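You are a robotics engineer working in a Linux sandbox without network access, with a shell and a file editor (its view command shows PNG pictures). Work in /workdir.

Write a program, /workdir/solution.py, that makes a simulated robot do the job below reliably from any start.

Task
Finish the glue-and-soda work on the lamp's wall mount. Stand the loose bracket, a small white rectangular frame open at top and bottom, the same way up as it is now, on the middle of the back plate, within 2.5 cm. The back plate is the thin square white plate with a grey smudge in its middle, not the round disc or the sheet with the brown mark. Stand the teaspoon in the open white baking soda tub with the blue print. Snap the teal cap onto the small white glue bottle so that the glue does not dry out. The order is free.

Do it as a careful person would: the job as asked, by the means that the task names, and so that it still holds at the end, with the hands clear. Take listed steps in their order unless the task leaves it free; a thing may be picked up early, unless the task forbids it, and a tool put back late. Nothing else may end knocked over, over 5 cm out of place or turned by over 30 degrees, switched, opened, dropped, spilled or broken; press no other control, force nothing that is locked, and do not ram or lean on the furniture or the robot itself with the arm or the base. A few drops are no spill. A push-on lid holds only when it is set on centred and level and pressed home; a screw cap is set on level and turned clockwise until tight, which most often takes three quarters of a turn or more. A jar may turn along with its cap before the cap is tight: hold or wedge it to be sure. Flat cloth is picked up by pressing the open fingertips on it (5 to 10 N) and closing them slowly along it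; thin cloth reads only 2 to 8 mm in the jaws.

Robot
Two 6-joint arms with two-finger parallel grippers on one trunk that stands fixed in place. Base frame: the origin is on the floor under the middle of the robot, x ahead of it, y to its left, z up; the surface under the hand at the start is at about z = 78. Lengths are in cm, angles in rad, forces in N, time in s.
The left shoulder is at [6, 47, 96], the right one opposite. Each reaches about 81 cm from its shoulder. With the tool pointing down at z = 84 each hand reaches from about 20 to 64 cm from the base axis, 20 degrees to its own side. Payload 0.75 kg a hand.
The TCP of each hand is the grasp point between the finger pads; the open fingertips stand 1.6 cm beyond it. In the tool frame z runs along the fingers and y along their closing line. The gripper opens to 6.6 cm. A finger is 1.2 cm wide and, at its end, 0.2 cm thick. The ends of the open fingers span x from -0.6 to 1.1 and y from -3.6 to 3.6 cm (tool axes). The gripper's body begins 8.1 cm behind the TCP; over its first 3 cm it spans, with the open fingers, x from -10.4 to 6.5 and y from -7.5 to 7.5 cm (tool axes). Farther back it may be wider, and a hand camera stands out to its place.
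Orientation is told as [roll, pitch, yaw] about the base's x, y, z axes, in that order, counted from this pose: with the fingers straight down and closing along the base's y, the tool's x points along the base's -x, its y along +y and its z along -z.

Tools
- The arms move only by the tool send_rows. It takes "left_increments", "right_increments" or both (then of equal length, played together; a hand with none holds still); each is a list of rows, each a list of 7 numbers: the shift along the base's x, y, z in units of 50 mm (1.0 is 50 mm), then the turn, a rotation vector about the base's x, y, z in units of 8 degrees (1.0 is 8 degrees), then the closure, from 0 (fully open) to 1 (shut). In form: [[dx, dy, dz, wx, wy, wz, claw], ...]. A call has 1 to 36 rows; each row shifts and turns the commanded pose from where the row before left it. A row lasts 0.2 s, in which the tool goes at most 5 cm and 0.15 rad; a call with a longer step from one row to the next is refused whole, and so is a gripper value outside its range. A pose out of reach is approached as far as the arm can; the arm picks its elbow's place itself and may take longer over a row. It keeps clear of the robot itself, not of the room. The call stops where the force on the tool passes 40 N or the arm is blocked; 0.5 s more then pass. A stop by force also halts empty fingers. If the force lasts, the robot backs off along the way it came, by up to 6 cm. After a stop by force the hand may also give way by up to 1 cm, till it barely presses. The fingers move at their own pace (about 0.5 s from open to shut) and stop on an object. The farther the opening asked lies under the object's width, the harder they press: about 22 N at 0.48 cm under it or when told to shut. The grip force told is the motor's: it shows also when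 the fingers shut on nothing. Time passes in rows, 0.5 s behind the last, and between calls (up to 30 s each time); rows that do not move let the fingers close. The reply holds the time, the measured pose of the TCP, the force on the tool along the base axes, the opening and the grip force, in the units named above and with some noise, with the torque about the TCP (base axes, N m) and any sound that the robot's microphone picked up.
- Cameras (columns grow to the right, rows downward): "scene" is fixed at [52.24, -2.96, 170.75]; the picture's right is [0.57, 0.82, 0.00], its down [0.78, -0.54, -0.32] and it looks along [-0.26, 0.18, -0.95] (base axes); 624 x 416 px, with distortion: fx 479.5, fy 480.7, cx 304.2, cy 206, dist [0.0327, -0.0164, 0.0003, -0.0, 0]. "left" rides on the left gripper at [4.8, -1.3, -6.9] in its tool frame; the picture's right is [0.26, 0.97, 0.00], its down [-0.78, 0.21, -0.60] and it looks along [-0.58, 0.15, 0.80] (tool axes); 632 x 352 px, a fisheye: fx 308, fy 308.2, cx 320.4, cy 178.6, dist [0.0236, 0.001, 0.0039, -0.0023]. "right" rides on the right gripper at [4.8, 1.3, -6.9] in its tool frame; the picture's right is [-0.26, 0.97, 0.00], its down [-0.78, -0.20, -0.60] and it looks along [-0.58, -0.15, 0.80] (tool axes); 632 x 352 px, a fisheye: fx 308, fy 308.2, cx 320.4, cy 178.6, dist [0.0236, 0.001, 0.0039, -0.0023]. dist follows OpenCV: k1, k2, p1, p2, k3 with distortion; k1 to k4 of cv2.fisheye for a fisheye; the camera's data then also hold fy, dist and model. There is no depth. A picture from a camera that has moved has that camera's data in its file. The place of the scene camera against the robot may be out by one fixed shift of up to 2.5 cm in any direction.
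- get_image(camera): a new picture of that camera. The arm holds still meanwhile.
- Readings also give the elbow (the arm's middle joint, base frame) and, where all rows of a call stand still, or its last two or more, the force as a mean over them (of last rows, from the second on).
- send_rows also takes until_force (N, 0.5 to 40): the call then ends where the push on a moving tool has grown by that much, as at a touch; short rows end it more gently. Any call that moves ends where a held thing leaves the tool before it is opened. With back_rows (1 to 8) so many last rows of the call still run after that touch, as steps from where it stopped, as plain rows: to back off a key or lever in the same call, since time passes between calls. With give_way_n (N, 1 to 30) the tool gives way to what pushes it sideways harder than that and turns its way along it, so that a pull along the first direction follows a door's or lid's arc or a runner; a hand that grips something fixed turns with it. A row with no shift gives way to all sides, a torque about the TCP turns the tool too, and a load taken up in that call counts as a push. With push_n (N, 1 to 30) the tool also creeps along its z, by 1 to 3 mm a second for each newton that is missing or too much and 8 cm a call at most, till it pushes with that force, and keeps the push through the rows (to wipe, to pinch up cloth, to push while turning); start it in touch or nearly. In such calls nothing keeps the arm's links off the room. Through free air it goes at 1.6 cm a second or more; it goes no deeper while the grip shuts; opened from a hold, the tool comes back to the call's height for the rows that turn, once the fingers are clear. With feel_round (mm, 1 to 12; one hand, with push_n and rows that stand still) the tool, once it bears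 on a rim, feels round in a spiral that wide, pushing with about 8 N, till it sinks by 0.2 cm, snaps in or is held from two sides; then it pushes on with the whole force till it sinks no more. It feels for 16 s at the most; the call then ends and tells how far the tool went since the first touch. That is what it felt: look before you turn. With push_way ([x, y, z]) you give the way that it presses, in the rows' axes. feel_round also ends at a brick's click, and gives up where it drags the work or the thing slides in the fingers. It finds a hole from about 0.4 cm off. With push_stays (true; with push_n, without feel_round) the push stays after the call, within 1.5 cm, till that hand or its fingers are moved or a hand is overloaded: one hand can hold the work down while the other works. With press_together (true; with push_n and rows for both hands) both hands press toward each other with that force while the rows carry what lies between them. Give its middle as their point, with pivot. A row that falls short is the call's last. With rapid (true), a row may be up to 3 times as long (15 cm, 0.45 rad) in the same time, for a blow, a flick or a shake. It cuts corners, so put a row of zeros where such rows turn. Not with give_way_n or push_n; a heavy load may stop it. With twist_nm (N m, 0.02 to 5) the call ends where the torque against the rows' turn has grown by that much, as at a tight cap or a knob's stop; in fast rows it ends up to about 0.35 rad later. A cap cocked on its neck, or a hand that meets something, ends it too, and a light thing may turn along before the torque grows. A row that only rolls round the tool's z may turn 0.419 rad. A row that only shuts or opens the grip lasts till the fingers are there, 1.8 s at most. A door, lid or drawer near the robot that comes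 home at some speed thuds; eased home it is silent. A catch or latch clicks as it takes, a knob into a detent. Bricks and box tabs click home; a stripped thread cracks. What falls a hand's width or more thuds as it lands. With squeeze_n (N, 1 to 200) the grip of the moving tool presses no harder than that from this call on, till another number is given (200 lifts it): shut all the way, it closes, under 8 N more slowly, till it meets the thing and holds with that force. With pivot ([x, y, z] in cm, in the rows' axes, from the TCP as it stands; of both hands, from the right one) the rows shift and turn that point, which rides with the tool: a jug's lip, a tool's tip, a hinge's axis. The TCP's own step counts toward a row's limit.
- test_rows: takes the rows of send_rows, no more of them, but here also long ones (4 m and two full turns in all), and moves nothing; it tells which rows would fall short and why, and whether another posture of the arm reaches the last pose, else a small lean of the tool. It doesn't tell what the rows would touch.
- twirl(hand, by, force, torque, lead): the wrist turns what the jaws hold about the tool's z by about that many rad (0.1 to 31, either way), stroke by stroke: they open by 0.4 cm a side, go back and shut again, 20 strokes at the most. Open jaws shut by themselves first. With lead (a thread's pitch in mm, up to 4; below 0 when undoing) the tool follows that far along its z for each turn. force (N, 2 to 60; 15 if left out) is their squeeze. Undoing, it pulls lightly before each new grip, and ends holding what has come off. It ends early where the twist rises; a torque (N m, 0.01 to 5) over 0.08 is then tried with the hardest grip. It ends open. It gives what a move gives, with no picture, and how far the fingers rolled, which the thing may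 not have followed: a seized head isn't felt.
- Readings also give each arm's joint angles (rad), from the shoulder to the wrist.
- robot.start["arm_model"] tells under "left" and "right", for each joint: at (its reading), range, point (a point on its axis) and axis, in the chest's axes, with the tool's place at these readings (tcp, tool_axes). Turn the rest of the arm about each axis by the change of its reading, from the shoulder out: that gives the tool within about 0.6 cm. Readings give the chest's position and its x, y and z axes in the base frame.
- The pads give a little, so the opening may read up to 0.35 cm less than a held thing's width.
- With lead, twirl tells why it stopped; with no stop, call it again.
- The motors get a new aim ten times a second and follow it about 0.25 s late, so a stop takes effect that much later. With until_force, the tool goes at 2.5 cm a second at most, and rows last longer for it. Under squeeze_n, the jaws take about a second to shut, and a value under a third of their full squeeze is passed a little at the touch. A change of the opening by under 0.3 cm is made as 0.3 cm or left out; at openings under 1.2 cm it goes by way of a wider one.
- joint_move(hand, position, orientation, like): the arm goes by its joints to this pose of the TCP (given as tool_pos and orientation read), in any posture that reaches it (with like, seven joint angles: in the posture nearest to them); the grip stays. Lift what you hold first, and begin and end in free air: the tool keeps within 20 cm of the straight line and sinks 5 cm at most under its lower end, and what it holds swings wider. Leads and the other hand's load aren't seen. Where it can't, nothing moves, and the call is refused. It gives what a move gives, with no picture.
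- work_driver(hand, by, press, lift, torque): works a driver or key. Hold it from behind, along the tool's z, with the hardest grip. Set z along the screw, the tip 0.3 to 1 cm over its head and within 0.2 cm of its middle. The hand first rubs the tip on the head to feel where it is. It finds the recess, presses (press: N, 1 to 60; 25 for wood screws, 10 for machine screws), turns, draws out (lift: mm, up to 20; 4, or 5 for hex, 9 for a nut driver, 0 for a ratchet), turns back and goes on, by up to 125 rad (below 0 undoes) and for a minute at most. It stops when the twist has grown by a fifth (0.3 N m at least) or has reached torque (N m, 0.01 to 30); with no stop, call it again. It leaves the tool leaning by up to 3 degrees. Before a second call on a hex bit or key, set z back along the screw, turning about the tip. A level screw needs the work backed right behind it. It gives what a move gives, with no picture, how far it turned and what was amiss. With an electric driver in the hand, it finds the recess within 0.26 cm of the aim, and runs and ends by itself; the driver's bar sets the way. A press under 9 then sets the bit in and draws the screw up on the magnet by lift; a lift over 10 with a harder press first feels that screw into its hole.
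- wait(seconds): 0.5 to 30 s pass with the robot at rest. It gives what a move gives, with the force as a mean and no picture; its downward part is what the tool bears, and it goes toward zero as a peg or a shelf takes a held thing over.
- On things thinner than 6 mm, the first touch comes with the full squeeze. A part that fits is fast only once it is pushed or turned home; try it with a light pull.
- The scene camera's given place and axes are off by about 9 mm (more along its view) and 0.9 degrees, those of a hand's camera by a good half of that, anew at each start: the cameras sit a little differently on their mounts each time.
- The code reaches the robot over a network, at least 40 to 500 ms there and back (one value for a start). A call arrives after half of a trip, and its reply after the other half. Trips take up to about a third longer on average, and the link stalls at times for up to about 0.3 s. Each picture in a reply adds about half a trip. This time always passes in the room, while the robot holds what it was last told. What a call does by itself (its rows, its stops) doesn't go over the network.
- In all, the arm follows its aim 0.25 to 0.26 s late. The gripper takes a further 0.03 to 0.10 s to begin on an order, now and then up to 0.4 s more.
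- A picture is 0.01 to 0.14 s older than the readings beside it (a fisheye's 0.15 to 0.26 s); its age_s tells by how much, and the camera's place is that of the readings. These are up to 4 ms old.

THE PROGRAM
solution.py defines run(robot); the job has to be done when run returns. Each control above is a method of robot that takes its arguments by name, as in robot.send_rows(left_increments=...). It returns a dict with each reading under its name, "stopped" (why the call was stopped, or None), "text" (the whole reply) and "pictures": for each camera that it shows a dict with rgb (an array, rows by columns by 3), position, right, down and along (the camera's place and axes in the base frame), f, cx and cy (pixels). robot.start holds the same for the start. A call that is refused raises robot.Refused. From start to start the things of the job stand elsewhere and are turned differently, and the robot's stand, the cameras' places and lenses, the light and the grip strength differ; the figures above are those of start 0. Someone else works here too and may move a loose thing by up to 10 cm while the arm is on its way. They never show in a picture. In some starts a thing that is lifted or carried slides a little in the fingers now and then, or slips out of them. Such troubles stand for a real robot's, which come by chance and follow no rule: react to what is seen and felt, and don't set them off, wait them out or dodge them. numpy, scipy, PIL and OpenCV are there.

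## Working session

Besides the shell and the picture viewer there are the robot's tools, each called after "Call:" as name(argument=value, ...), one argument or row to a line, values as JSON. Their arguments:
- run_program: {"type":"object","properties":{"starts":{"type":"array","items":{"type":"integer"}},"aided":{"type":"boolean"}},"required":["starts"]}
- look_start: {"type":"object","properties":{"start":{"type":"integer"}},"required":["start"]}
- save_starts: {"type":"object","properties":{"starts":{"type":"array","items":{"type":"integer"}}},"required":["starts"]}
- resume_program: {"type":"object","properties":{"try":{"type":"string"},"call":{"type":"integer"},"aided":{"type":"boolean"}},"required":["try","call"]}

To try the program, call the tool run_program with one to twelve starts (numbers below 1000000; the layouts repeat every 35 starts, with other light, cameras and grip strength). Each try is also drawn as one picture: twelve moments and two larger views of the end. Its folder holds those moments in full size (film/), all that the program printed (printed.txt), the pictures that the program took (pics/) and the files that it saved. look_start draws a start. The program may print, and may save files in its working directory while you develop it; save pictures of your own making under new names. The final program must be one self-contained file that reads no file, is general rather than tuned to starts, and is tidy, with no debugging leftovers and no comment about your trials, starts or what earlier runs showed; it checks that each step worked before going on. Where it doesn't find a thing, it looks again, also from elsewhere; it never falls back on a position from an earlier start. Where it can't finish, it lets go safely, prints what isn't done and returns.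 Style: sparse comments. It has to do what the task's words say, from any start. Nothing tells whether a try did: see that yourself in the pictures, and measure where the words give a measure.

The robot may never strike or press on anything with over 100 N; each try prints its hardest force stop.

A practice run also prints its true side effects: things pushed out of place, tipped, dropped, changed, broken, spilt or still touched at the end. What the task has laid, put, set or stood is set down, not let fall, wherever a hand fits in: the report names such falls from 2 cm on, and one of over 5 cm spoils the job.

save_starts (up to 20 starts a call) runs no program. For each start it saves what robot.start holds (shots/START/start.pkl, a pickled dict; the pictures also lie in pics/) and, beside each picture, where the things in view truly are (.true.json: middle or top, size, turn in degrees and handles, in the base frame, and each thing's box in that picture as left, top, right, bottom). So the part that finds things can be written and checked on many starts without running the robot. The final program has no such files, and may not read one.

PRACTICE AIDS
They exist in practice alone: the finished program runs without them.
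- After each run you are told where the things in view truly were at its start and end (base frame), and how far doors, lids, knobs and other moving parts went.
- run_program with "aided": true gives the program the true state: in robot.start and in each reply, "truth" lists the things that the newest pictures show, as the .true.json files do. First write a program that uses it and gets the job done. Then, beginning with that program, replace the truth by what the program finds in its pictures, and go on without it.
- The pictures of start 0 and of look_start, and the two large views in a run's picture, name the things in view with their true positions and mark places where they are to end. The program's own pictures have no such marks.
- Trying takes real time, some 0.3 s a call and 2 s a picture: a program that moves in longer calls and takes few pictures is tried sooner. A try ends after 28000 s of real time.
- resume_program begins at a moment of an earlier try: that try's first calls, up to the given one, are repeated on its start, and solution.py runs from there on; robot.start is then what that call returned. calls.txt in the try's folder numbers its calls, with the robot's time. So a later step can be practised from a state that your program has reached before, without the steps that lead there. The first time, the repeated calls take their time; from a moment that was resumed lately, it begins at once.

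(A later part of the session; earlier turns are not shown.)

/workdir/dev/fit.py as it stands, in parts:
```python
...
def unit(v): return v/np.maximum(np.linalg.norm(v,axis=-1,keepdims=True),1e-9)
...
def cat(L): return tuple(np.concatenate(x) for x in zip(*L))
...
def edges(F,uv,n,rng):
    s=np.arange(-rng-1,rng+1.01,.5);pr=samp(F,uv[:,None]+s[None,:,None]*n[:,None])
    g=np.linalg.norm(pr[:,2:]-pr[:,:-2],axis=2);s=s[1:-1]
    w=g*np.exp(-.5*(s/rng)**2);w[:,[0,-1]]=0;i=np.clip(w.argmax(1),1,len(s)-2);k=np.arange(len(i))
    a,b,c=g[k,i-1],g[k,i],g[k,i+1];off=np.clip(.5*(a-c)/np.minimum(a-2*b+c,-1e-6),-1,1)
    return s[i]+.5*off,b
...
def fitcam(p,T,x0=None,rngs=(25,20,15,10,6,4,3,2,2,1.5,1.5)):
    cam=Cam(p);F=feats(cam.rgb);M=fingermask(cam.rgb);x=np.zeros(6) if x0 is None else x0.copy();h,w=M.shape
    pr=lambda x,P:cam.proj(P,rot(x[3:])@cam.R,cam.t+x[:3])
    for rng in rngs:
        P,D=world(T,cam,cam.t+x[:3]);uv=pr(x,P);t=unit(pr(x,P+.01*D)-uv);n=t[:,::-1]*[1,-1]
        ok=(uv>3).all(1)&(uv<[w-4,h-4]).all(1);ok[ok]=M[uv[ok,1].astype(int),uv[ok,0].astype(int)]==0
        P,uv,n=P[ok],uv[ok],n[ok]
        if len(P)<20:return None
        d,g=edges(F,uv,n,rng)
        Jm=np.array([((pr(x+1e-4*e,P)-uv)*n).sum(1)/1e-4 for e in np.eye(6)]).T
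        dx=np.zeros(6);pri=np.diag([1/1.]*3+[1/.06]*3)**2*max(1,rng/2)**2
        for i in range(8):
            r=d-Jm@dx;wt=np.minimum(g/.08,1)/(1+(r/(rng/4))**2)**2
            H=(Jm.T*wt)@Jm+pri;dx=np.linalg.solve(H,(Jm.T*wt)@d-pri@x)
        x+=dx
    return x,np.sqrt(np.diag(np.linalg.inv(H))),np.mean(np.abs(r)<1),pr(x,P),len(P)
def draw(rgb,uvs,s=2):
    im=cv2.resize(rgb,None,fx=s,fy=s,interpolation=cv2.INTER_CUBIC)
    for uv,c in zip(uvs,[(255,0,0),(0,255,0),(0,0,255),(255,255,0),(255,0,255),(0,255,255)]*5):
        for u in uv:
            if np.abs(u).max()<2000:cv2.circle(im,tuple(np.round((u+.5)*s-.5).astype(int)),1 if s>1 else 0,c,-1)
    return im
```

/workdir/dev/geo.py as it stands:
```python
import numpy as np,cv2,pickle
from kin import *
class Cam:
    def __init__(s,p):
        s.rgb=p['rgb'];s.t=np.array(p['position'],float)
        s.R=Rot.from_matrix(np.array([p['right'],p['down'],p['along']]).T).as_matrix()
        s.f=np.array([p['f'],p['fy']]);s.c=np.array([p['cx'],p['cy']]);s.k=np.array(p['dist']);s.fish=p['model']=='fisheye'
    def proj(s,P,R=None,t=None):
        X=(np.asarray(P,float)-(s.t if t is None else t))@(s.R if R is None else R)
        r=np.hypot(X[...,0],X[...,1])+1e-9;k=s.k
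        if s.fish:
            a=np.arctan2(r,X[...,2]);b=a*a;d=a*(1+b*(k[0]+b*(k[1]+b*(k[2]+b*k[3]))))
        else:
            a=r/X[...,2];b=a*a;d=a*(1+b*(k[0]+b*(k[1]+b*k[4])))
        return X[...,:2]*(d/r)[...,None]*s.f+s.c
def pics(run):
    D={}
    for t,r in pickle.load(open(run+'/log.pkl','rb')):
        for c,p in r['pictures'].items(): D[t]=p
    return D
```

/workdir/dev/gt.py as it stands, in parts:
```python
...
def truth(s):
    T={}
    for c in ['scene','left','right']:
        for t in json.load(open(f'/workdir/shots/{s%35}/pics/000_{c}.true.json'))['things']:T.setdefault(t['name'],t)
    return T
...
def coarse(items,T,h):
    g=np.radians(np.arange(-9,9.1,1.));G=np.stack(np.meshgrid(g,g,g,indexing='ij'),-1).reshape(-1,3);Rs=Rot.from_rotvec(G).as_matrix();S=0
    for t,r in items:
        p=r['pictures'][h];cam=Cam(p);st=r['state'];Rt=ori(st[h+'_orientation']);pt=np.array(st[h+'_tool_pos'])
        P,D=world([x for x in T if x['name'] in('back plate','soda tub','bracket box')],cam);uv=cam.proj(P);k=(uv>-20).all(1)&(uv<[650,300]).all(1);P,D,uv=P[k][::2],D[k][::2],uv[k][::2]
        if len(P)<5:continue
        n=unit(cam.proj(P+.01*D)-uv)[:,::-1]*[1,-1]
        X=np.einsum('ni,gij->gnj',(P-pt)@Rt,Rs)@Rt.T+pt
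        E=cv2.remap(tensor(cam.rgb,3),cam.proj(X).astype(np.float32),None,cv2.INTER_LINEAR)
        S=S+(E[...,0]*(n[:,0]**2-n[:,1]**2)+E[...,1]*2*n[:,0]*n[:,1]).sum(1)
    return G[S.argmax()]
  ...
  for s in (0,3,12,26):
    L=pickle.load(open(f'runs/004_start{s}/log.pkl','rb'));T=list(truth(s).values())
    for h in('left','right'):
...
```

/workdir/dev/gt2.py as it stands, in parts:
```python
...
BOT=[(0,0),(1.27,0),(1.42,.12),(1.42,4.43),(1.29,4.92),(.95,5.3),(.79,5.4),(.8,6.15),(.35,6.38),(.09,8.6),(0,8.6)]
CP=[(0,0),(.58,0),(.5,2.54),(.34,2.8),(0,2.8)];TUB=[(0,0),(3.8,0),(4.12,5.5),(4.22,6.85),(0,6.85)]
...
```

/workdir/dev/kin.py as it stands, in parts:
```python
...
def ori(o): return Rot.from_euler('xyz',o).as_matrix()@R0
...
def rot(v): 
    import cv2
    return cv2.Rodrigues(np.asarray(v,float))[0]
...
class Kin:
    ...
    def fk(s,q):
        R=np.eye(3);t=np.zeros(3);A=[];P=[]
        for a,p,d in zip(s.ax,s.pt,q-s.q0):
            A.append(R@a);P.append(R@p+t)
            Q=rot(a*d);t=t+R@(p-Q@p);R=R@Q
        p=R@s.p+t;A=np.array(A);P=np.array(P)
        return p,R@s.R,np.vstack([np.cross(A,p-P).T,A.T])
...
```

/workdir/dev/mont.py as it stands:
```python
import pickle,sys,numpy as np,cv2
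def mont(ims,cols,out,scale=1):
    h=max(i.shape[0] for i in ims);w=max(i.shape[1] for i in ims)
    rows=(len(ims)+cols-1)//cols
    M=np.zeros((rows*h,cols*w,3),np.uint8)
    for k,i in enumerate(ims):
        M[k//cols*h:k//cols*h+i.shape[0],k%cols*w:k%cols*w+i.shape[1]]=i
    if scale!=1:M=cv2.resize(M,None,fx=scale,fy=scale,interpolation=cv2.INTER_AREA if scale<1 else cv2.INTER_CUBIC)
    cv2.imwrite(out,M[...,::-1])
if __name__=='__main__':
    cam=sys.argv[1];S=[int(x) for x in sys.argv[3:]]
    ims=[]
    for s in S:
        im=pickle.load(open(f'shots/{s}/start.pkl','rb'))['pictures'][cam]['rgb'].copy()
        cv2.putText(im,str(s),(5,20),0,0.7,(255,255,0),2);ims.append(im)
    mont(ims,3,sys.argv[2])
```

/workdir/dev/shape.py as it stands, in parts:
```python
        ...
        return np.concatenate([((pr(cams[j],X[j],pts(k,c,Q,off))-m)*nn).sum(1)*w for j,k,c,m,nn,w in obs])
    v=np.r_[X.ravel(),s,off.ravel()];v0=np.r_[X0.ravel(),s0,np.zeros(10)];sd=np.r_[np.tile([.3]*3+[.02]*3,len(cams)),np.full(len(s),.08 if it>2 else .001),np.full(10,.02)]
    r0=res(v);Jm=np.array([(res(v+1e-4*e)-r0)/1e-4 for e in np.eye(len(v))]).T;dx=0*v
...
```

```bash
cd /workdir; sed -i 's/np.mean(np.abs(r)<1),pr(x,P),len(P)$/np.mean(np.abs(r)<1),pr(x,P),len(P),H/' dev/fit.py; python3 dev/gt2.py; cat > dev/an.py <<'E'
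import sys;sys.path.insert(0,'/workdir/dev')
from gt import *
O=pickle.load(open('dev/gt.pkl','rb'))
def design(K,h,r,mode):
    cam=Cam(r['pictures'][h]);st=r['state'];Rt=ori(st[h+'_orientation']);q=np.array(st[h+'_joint angles'])[J]
    p,R,Jm=K.fk(q);A=Jm.copy();A[:3]+=np.cross(Jm[3:].T,cam.t-p).T
    B=np.zeros((6,6));B[:3,:3]=Rt;B[3:,3:]=Rt
    C=[A,B];sd=[np.full(6,.04),[.5]*3+[.008]*3]
    if 'b' in mode:
        Bs=np.eye(6);Bs[:3,3:]=np.cross(np.eye(3),cam.t-K.pt[1]).T;C.append(Bs);sd.append([.3]*3+[.005]*3)
    if 'g' in mode:
        g=-Jm[2]/50;C.append((A*g)[:,1:5]);sd.append([.02]*4)
    if 'l' in mode:
        C.append(A*np.tanh((st['qc']-q+np.array([0,.005,.015,0,-.004,0]))/.004));sd.append([.01]*6)
    return np.hstack(C),np.concatenate(sd)
for mode in('','b','g','l','bgl'):
  print('mode',mode);allr=[]
  for (s,h),L in O.items():
    K=Kin(pickle.load(open(f'shots/{s}/start.pkl','rb')),h);D=[]
    for t,r,o,sc in L:
        if o[2]<.7 or sc<100:continue
        A,sd=design(K,h,r,mode);W=np.linalg.inv(np.linalg.inv(o[5])+np.diag([.05]*3+[.002]*3)**2);D.append((A,o[0],W))
    w=np.ones(len(D))
    for it in range(10):
        Hh=sum(k*A.T@W@A for k,(A,x,W) in zip(w,D))+np.diag(sd**-2.);th=np.linalg.solve(Hh,sum(k*A.T@W@x for k,(A,x,W) in zip(w,D)))
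        chi=np.array([(x-A@th)@W@(x-A@th) for A,x,W in D]);w=1/(1+chi/8)
    rs=np.array([x-A@th for A,x,W in D]);allr+=list(chi)
    if mode in('','bgl'):print(' ',s,h,len(D),'chi',np.median(chi).round(1),'res',np.median(np.abs(rs[:,:3]),0),np.degrees(np.median(np.abs(rs[:,3:]),0)),'dq',np.degrees(th[:6]).round(1),'cam',th[6:9],np.degrees(th[9:12]).round(1),*(['g',np.degrees(th[18:22]).round(1),'l',np.degrees(th[22:]).round(2)] if mode else []))
  print('  median chi',np.median(allr))
E
python3 dev/an.py
```

```text
mode 
  0 left 20 chi 8.7 res [0.11 0.19 0.1 ] [0.35 0.36 0.17] dq [-0.9 -0.6  0.7  3.1 -1.4  2.7] cam [0.67 0.01 0.04] [ 0.2 -0.4 -0.1]
  0 right 19 chi 5.6 res [0.1  0.05 0.08] [0.31 0.18 0.18] dq [-0.4  0.7 -0.9  0.   1.9 -2.1] cam [-0.82 -0.32  1.04] [ 0.3 -0.  -0.1]
  3 left 16 chi 23.5 res [0.12 0.19 0.2 ] [0.49 0.25 0.12] dq [-0.9  0.   0.4  3.5 -1.7 -1.6] cam [-0.13  0.94  0.45] [ 0.7 -0.3  0. ]
  3 right 10 chi 4.9 res [0.11 0.17 0.08] [0.07 0.26 0.09] dq [-0.3  0.1  0.3  0.3  0.   3.3] cam [-0.53 -0.15  1.17] [-0.1 -0.1  0.1]
  12 left 9 chi 7.3 res [0.13 0.18 0.11] [0.37 0.24 0.16] dq [-0.5  0.4  0.  -0.6  0.9  2.4] cam [-0.78  0.1   0.5 ] [ 0.2  0.2 -0.1]
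  12 right 15 chi 5.1 res [0.09 0.06 0.07] [0.12 0.23 0.11] dq [-0.2 -0.4  0.4  0.9 -0.8  2.5] cam [0.25 0.01 0.69] [0.1 0.1 0.1]
  26 left 18 chi 6.0 res [0.14 0.11 0.08] [0.24 0.29 0.17] dq [ 0.9  0.7 -0.4 -2.7  0.2  2.6] cam [-0.27 -0.39  0.14] [ 0.4 -0.  -0.1]
  26 right 18 chi 4.1 res [0.1  0.06 0.11] [0.16 0.17 0.12] dq [-0.2  0.4 -0.3 -0.9  1.1  3.2] cam [-0.61 -0.64  0.27] [-0.   0.3  0.2]
  median chi 7.100596472388057
mode b
  median chi 4.603655161125261
mode g
  median chi 5.791486909107928
mode l
  median chi 6.009832499078628
mode bgl
  0 left 20 chi 8.7 res [0.14 0.19 0.07] [0.36 0.29 0.14] dq [-0.9 -1.1  0.7  2.9 -1.4  2.7] cam [ 0.59 -0.03  0.06] [ 0.1 -0.4 -0.1] g [ 0.4 -0.1 -0.1 -0.7] l [0.01 0.01 0.   0.05 0.   0.01]
  0 right 19 chi 3.2 res [0.11 0.06 0.09] [0.26 0.21 0.18] dq [-0.2  1.4 -0.7 -0.1  1.9 -1.6] cam [-0.78 -0.27  0.9 ] [ 0.4 -0.1 -0.1] g [-0.6 -0.1 -0.1  0.4] l [ 0.04  0.01 -0.02  0.03 -0.04 -0.19]
  3 left 16 chi 11.4 res [0.08 0.18 0.13] [0.44 0.23 0.13] dq [-0.5  1.5  0.8  3.1 -2.1 -1.2] cam [-0.19  0.89  0.05] [ 0.6 -0.2 -0. ] g [-0.6 -1.7 -0.1 -0. ] l [ 0.07 -0.05 -0.25 -0.24 -0.22  0.05]
  3 right 10 chi 4.6 res [0.09 0.18 0.08] [0.08 0.23 0.05] dq [-0.2 -0.1  0.4  0.3  0.1  3.3] cam [-0.49 -0.12  1.13] [-0.1 -0.2  0.1] g [ 0.  -0.1  0.  -0. ] l [ 0.06 -0.02  0.12 -0.02  0.07  0.14]
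  12 left 9 chi 4.3 res [0.07 0.2  0.07] [0.37 0.21 0.18] dq [-0.5 -0.1  0.3 -0.6  0.8  2.5] cam [-0.55 -0.07  0.38] [ 0.3  0.2 -0.1] g [ 0.   0.5  0.1 -0.5] l [ 0.09  0.18 -0.06 -0.05  0.09  0.02]
  12 right 15 chi 3.3 res [0.09 0.05 0.09] [0.14 0.2  0.1 ] dq [-0.   0.5 -0.2  0.5 -0.7  2.7] cam [0.18 0.04 0.54] [0.2 0.1 0.1] g [-0.3 -0.  -0.1 -0.2] l [-0.02 -0.01  0.01 -0.24  0.01  0.02]
  26 left 18 chi 5.9 res [0.14 0.11 0.07] [0.23 0.26 0.1 ] dq [ 1.3  0.7 -0.2 -2.8  0.2  2.9] cam [-0.25 -0.38  0.22] [ 0.4 -0.  -0.1] g [-0.2  0.1 -0.   0.1] l [-0.08  0.05  0.05 -0.03 -0.02 -0.03]
  26 right 18 chi 1.9 res [0.06 0.06 0.07] [0.16 0.11 0.11] dq [-0.   0.7 -0.2 -1.   1.3  3.3] cam [-0.51 -0.63  0.16] [-0.   0.2  0.2] g [-0.6  0.3  0.1 -0.3] l [ 0.1  -0.    0.03 -0.03  0.04  0.05]
  median chi 4.448079407420763
```

```bash
cd /workdir
python3 - <<'E'
import sys;sys.path.insert(0,'/workdir/dev')
from gt import *
from mont import mont
ims=[]
D=pics('runs/004_start12')
for h in('left','right'):
    for c in (0,0.5,1):
        im=D[f'{h}_f{c}']['rgb'];ims.append((255*(im/255.)**.55).astype(np.uint8))
mont(ims,3,'dev/m1.png')
for t,r in pickle.load(open('runs/004_start12/log.pkl','rb')):
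    if '_f' in t:print(t,r['state']['left_width'],r['state']['right_width'],r['state']['left_grasp_force'])
E
```

```text
left_f0 6.6 6.6 0.0
left_f0.5 3.3 6.6 0.1
left_f1 0.0 6.6 25.7
right_f0 0.0 6.6 25.9
right_f0.5 0.0 3.3 26.0
right_f1 0.0 0.0 25.6
```

View /workdir/dev/m1.png

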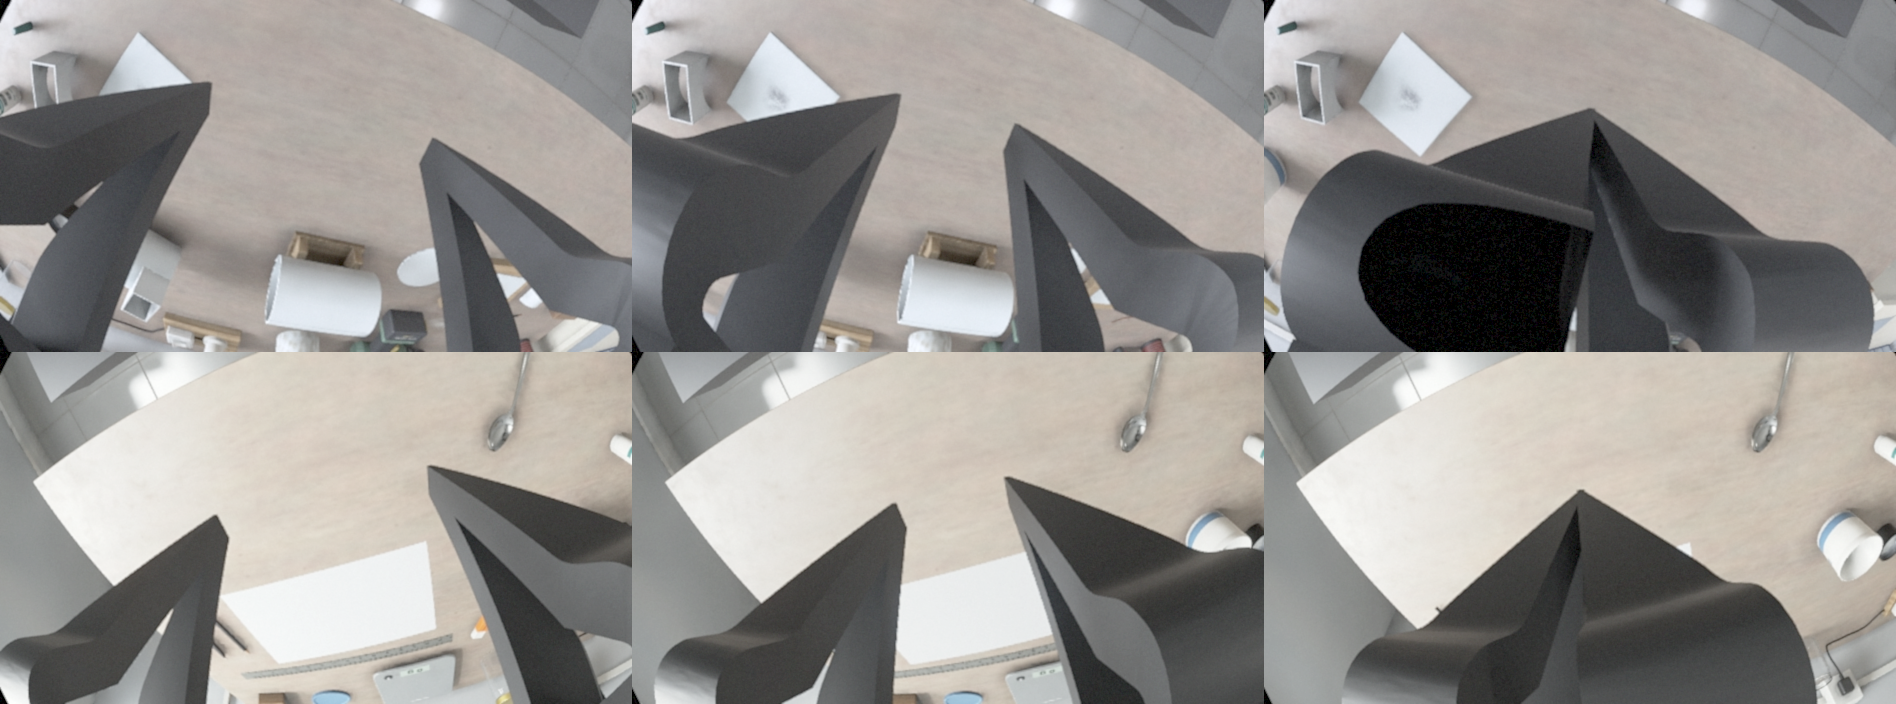

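```bash
cd /workdir; cat > dev/fing.py <<'E'
import sys;sys.path.insert(0,'/workdir/dev')
from gt import *
from mont import mont
def toolcam(p,st,h):
    c=Cam(p);Rt=ori(st[h+'_orientation']);pt=np.array(st[h+'_tool_pos']);c.R=Rt.T@c.R;c.t=Rt.T@(c.t-pt);return c
inst=[]
for s in (0,3,12,26):
    L=dict(pickle.load(open(f'runs/004_start{s}/log.pkl','rb')))
    for h in('left','right'):inst.append([(toolcam(L[f'{h}_f{c}']['pictures'][h],L[f'{h}_f{c}']['state'],h),L[f'{h}_f{c}']['state'][h+'_width']) for c in(0,.5,1)])
for s in range(40):
    st=pickle.load(open(f'shots/{s}/start.pkl','rb'))
    for h in('left','right'):inst.append([(toolcam(st['pictures'][h],st,h),6.6)])
print(inst[0][0][0].t,inst[1][0][0].t,inst[20][0][0].t)
def pts(m,w):
    A=np.array([m[0],m[1],-1.5]);B=np.array([m[2],m[3],m[4]]);B2=np.array([m[2],0,m[4]]);C=np.array([m[5],0,m[6]]);D=np.array([m[7],0,-2.5])
    u=np.linspace(.05,.95,14)[:,None];v=np.linspace(.2,.8,5)[:,None]
    L=[(A+u*(B-A),np.tile(unit(B-A),(14,1)))]
    if w>1:L+=[(B2+v*(C-B2),np.tile(unit(C-B2),(5,1))),(C+u*(D-C),np.tile(unit(D-C),(14,1)))]
    P,T=cat(L);P=P+[0,w/2,0];return np.r_[P,P*[1,-1,1]],np.r_[T,-T*[1,-1,1]]
m=np.array([1.5,1.2,.6,.15,1.6,-.6,1.6,-1.8])
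pr=lambda c,x,P:c.proj(P,rot(x[3:])@c.R,c.t+x[:3])
Ls=[[np.log(cv2.GaussianBlur(c.rgb.astype(np.float32).mean(2),(0,0),.7)+40) for c,w in I] for I in inst]
def coarse(i,m):
    g=np.arange(-1.8,1.81,.1);G=np.stack(np.meshgrid(g,g,g[::2],indexing='ij'),-1).reshape(-1,3);S=0
    for (c,w),Lm in zip(inst[i],Ls[i]):
        P,T=pts(m,w);uv=c.proj(P);n=unit(c.proj(P+.01*T)-uv)[:,::-1]*[1,-1];B=cv2.GaussianBlur(Lm,(0,0),2.5);Gr=np.dstack([cv2.Sobel(B,-1,1,0),cv2.Sobel(B,-1,0,1)])
        Gr/=np.linalg.norm(Gr,axis=2,keepdims=True)+.5
        S=S+(cv2.remap(Gr,c.proj(P[None]-G[:,None]).astype(np.float32),None,1)*n).sum((1,2))
    return np.r_[G[np.abs(S).argmax()],0,0,0],S[np.abs(S).argmax()]
def refine(idx,X,m,rngs):
  for rng in rngs:
    Hm=np.eye(8)/.5**2;bm=np.zeros(8);keep=[];allr=[]
    for i in idx:
        Jx=[];Jm=[];d=[]
        for (c,w),Lm in zip(inst[i],Ls[i]):
            P,T=pts(m,w);uv=pr(c,X[i],P);n=unit(pr(c,X[i],P+.01*T)-uv)[:,::-1]*[1,-1];dd,g=edges(Lm[...,None],uv,n,rng);d.append(dd)
            Jx.append(np.array([((pr(c,X[i]+1e-4*e,P)-uv)*n).sum(1)/1e-4 for e in np.eye(6)]).T);Jm.append(np.array([((pr(c,X[i],pts(m+1e-4*e,w)[0])-uv)*n).sum(1)/1e-4 for e in np.eye(8)]).T)
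        Jx,Jm,d=np.vstack(Jx),np.vstack(Jm),np.concatenate(d);w=1/(1+(d/(rng/2))**2)**2;pri=np.diag(np.array([.6]*3+[.006]*3)**-2.)*max(1,rng/2)**2
        Hx=np.linalg.inv((Jx.T*w)@Jx+pri);bx=(Jx.T*w)@d-pri@X[i];Bx=(Jx.T*w)@Jm
        Hm+=(Jm.T*w)@Jm-Bx.T@Hx@Bx;bm+=(Jm.T*w)@d-Bx.T@Hx@bx;keep.append((i,Hx,bx,Bx));allr.append(np.median(np.abs(d)))
    dm=np.linalg.solve(Hm,bm);m=m+dm
    for i,Hx,bx,Bx in keep:X[i]+=Hx@(bx-Bx@dm)
  return m,np.array(allr)
X=np.zeros((len(inst),6))
for i in range(8):X[i],s=coarse(i,m)
m,r=refine(range(8),X,m,(20,15,12,10,8,6,4,3,2,2));print(m,r,s)
for i in range(len(inst)):X[i],s=coarse(i,m)
m,r=refine(range(len(inst)),X,m,(8,6,4,3,2,2,2,2,2,2));print(m.round(3).tolist(),r.max(),np.median(r));print(X[:8,:3],np.degrees(X[:8,3:]));print(X[8::2].mean(0),X[9::2].mean(0),X.std(0))
mont([draw(c.rgb,[pr(c,X[i],pts(m,w)[0])],1) for i in (4,5) for c,w in inst[i]],3,'dev/m1.png')
E
python3 dev/fing.py
```

```text
[ 4.78 -1.32 -6.95] [ 4.77  1.23 -6.92] [ 4.78 -1.3  -6.96]
[ 1.7   1.03  1.19 -0.01  0.95  0.17  0.96 -0.4 ] [0.58 0.42 0.46 0.5  0.52 0.4  0.4  0.34] -75.52395989747414
[1.53, 1.154, 0.921, -0.052, 1.412, -0.094, 1.422, -0.883] 0.652650497853756 0.25247255340218544
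[[ 0.54  0.01 -0.06]
 [-0.7  -0.45  0.78]
 [-0.54  0.77  0.54]
 [-0.48 -0.25  1.1 ]
 [-0.66  0.36  0.47]
 [ 0.17 -0.11  0.4 ]
 [-0.25 -0.44  0.24]
 [-0.49 -0.66  0.07]] [[ 0.22  0.01  0.09]
 [-0.61  0.12 -0.09]
 [ 0.62  0.34  0.08]
 [-0.96 -0.05  0.2 ]
 [ 0.9   0.15 -0.14]
 [-0.68  0.4   0.14]
 [ 0.73  0.19 -0.15]
 [-0.45  0.18  0.08]]
[ 0.04  0.12 -0.01  0.    0.   -0.  ] [ 0.02 -0.07 -0.08 -0.   -0.    0.  ] [0.43 0.36 0.54 0.01 0.   0.  ]
```

View /workdir/dev/m1.png

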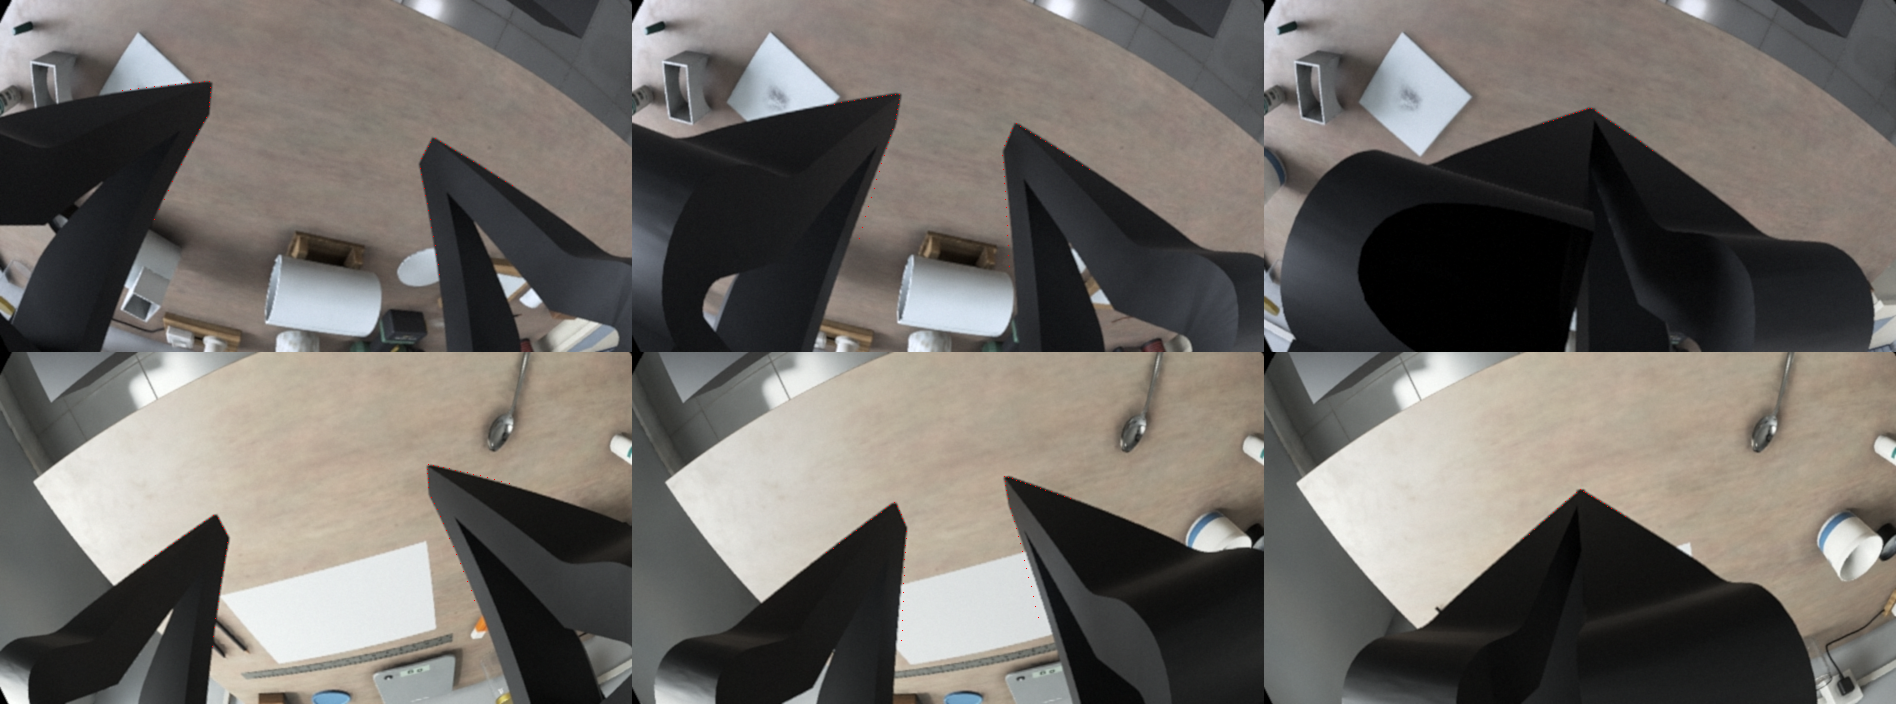

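```bash
cd /workdir; python3 - <<'E'
s=open('dev/fing.py').read()
s=s.replace("B2=np.array([m[2],0,m[4]]);C=np.array([m[5],0,m[6]]);D=np.array([m[7],0,-2.5])","B2=np.array([m[2],m[8],m[4]]);C=np.array([m[5],m[9],m[4]]);D=np.array([m[7],m[6],-2.5])")
s=s.replace("m=np.array([1.5,1.2,.6,.15,1.6,-.6,1.6,-1.8])","m=np.array([1.5,1.2,.92,.0,1.45,-.1,0,-.9,0,0])").replace("np.eye(8)","np.eye(10)").replace("np.zeros(8)","np.zeros(10)")
s=s.replace("mont([draw(c.rgb,[pr(c,X[i],pts(m,w)[0])],1) for i in (4,5) for c,w in inst[i]],3,'dev/m1.png')","mont([draw(c.rgb[60:300,170:470],[pr(c,X[i],pts(m,w)[0])-[170,60]],2) for i in (4,5) for c,w in inst[i]],3,'dev/m1.png')")
s=s.replace("(8,6,4,3,2,2,2,2,2,2))","(8,6,4,3,2,2,2,2,2,2,2,2,2,2,2,2))")
open('dev/fing.py','w').write(s)
E
python3 dev/fing.py
```

```text
[ 4.78 -1.32 -6.95] [ 4.77  1.23 -6.92] [ 4.78 -1.3  -6.96]
[ 1.68  1.07  1.17 -0.01  1.    0.16  0.32 -1.03  0.02  0.  ] [0.36 0.42 0.42 0.39 0.26 0.27 0.35 0.29] -101.22696289207576
[1.481, 1.302, 0.879, 0.068, 1.431, -0.11, 0.344, -1.451, 0.009, -0.005] 0.4109983444213867 0.14081446826457977
[[ 0.56 -0.09 -0.06]
 [-0.7  -0.31  0.81]
 [-0.54  0.72  0.56]
 [-0.5  -0.08  1.14]
 [-0.65  0.25  0.51]
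 [ 0.23  0.    0.47]
 [-0.23 -0.46  0.21]
 [-0.49 -0.57  0.07]] [[-0.19 -0.01 -0.11]
 [ 0.15 -0.03  0.17]
 [ 0.34  0.24 -0.01]
 [-0.05 -0.04  0.6 ]
 [ 0.31 -0.02 -0.26]
 [-0.06  0.06  0.19]
 [ 0.66  0.16 -0.03]
 [ 0.    0.09  0.29]]
[ 0.04  0.06 -0.01  0.    0.   -0.  ] [ 0.02 -0.01 -0.09 -0.   -0.    0.  ] [0.44 0.35 0.57 0.   0.   0.  ]
```

View /workdir/dev/m1.png

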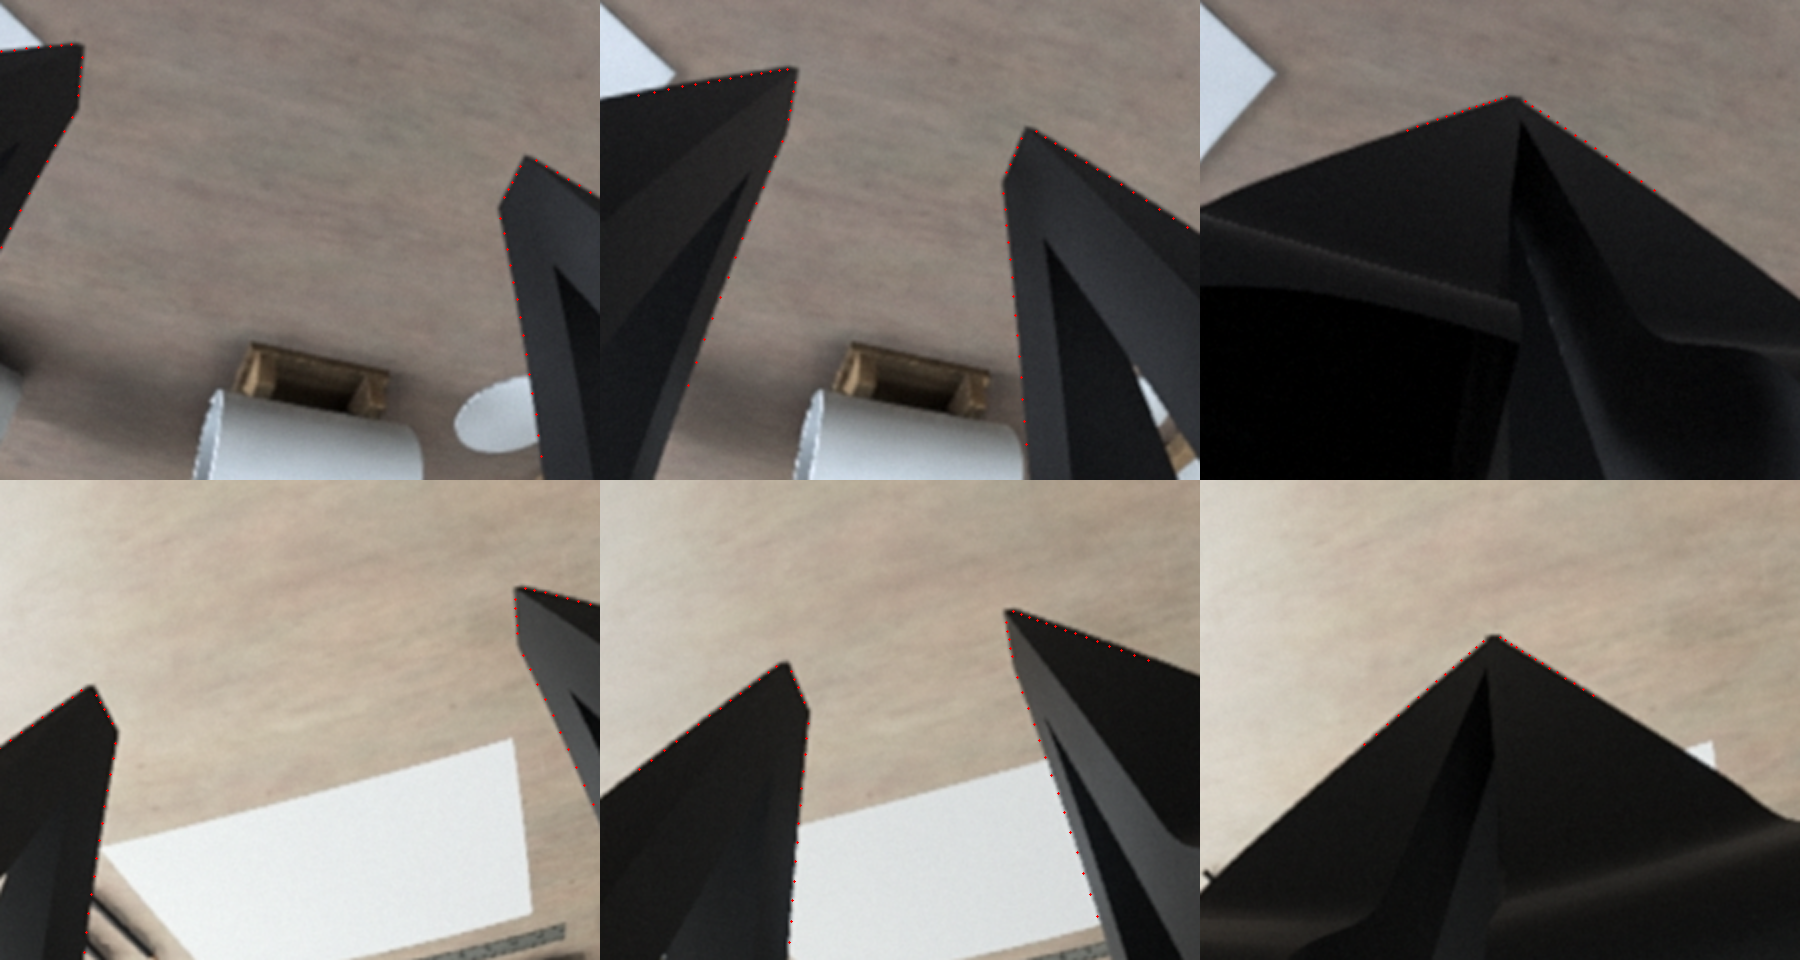

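```bash
cd /workdir; python3 - <<'E'
s=open('dev/fing.py').read()
s=s.replace("w=1/(1+(d/(rng/2))**2)**2;","w=1/(1+(d/(rng/2))**2)*(6 if i<8 else 1);")
s=s.replace("m=np.array([1.5,1.2,.92,.0,1.45,-.1,0,-.9,0,0])","m=np.array([1.481, 1.302, 0.879, 0.068, 1.431, -0.11, 0.344, -1.451, 0.009, -0.005])").replace("m,r=refine(range(8),X,m,(20,15,12,10,8,6,4,3,2,2));print(m,r,s)","")
s=s.replace("(8,6,4,3,2,2,2,2,2,2,2,2,2,2,2,2))","(8,6,6,6,6,4,4,4,4,4,3,3,3,3,3,3))")
s+='''
for i in (0,1,4,5):
  for (c,w),Lm in zip(inst[i],Ls[i]):
    P,T=pts(m,w);uv=pr(c,X[i],P);n=unit(pr(c,X[i],P+.01*T)-uv)[:,::-1]*[1,-1];dd,g=edges(Lm[...,None],uv,n,4);print(i,w,dd.reshape(2,-1)[:,[0,6,13,16,19,25,32] if w>1 else [0,6,13]].round(1).tolist())
'''
open('dev/fing.py','w').write(s)
E
python3 dev/fing.py
```

```text
[ 4.78 -1.32 -6.95] [ 4.77  1.23 -6.92] [ 4.78 -1.3  -6.96]
[1.494, 1.27, 0.883, 0.008, 1.473, -0.127, 0.35, -1.465, 0.018, 0.005] 0.453760102391243 0.1790362372994423
[[ 0.55 -0.1  -0.03]
 [-0.7  -0.4   0.84]
 [-0.54  0.75  0.55]
 [-0.51 -0.17  1.15]
 [-0.64  0.29  0.51]
 [ 0.22 -0.04  0.45]
 [-0.24 -0.41  0.18]
 [-0.5  -0.59  0.07]] [[-0.19 -0.05 -0.2 ]
 [-0.28 -0.05 -0.09]
 [ 0.55  0.31  0.09]
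 [-0.56  0.03  0.34]
 [ 0.61 -0.07 -0.13]
 [-0.32  0.18  0.07]
 [ 1.01  0.3   0.12]
 [-0.13  0.22  0.23]]
[ 0.04  0.06  0.    0.    0.   -0.  ] [ 0.02  0.01 -0.1  -0.   -0.    0.  ] [0.44 0.35 0.54 0.   0.   0.  ]
0 6.6 [[-0.4, -0.4, -0.4, -0.6, -0.5, -0.2, -0.6], [-0.2, -0.1, -0.2, 0.4, -0.0, -0.3, -0.4]]
0 3.28 [[-0.2, -0.1, 0.0, 0.5, 0.4, 0.5, 1.2], [-0.6, -0.6, 0.5, -0.3, -0.6, 0.0, 0.4]]
0 0.0 [[1.6, 1.6, 0.6], [0.4, 0.6, 1.4]]
1 6.6 [[0.6, 0.0, -0.5, -0.2, -0.2, -0.9, -2.0], [0.4, 0.4, 0.5, -0.3, 0.3, 0.4, 0.5]]
1 3.28 [[-0.7, -0.9, -0.5, 0.5, 0.9, 0.5, 0.6], [-0.3, -0.3, 0.4, -0.4, 0.0, 0.9, 1.8]]
1 0.0 [[0.4, -0.1, -0.1], [0.5, 0.9, 0.8]]
4 6.6 [[-0.0, 0.2, 0.1, -0.3, -0.3, -0.2, -0.6], [0.1, 0.4, 0.1, 0.4, 0.3, 0.0, -0.5]]
4 3.3 [[-0.9, -0.5, -0.3, 0.1, 0.2, 0.8, -2.2], [-0.9, -1.1, -0.5, -0.2, -0.1, 0.0, 0.2]]
4 0.0 [[0.7, 0.9, 0.1], [-0.0, 0.3, 0.2]]
5 6.6 [[0.4, -0.0, 0.3, 0.2, -0.4, -0.5, -1.4], [0.4, 0.3, 0.3, -0.3, -0.0, 0.1, 0.2]]
5 3.3 [[-1.3, -1.3, -0.5, 0.1, 0.0, 0.0, 0.5], [-0.2, -0.0, 0.1, -0.1, -0.0, 0.4, 1.2]]
5 0.0 [[0.1, 0.2, -0.4], [0.3, 0.5, 0.4]]
```

```bash
cd /workdir
cat > dev/cal.py <<'E'
import sys;sys.path.insert(0,'/workdir/dev')
from gt import *
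O=pickle.load(open('/workdir/dev/gt.pkl','rb'))
def design(K,h,p,st):
    cam=Cam(p);Rt=ori(st[h+'_orientation']);q=np.array(st[h+'_joint angles'])[J]
    p,R,Jm=K.fk(q);A=Jm.copy();A[:3]+=np.cross(Jm[3:].T,cam.t-p).T
    B=np.zeros((6,6));B[:3,:3]=Rt;B[3:,3:]=Rt
    return np.hstack([A,B])
def calib(s,h):
    K=Kin(pickle.load(open(f'/workdir/shots/{s}/start.pkl','rb')),h);D=[];sd=np.r_[np.full(6,.04),[.5]*3,[.008]*3]
    for t,r,o,sc in O[s,h]:
        if o[2]>.7 and sc>100:D.append((design(K,h,r['pictures'][h],r['state']),o[0],np.linalg.inv(np.linalg.inv(o[5])+np.diag([.05]*3+[.002]*3)**2)))
    w=np.ones(len(D))
    for it in range(10):
        th=np.linalg.solve(sum(k*A.T@W@A for k,(A,x,W) in zip(w,D))+np.diag(sd**-2.),sum(k*A.T@W@x for k,(A,x,W) in zip(w,D)))
        w=1/(1+np.array([(x-A@th)@W@(x-A@th) for A,x,W in D])/8)
    def f(p,st):
        c=Cam(p);x=design(K,h,p,st)@th;c.t=c.t+x[:3];c.R=rot(x[3:])@c.R;return c
    return f
if __name__=='__main__':
    L=pickle.load(open('runs/003_start0/log.pkl','rb'));F={h:calib(0,h) for h in('left','right')};sp=truth(0)['teaspoon'];Z=rot([0,0,np.radians(sp['yaw'])]);o=np.array([*sp['centre'][:2],78]);ims=[]
    for i,(t,r) in enumerate(L):
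        if r['pictures'] and t in('s95','s86','s86y','bt30','bt50c'):
            h=list(r['pictures'])[0];c=F[h](r['pictures'][h],L[i-1][1]);print(t,Z.T@(c.t-o))
            u,v=np.meshgrid(np.arange(-8,8,.0125),np.arange(2,-2,-.0125)[::1])
            P=np.dstack([u,v,0*u+.8]) if t[0]=='s' else np.dstack([u,0*u,v+1])
            im=cv2.remap(c.rgb,c.proj(P@Z.T+o).astype(np.float32),None,cv2.INTER_CUBIC)
            im[::80,::4]=(255,0,0);im[::4,::80]=(255,0,0);ims.append(im)
    cv2.imwrite('dev/m1.png',np.vstack(ims)[...,::-1])
E
python3 dev/cal.py
```

```text
bt30 [-2.64 29.9  15.27]
bt50c [-2.73 30.72 12.38]
s95 [-4.02 -0.   23.81]
s86 [-3.69  0.51 15.  ]
s86y [-1.16 -4.51 14.76]
```

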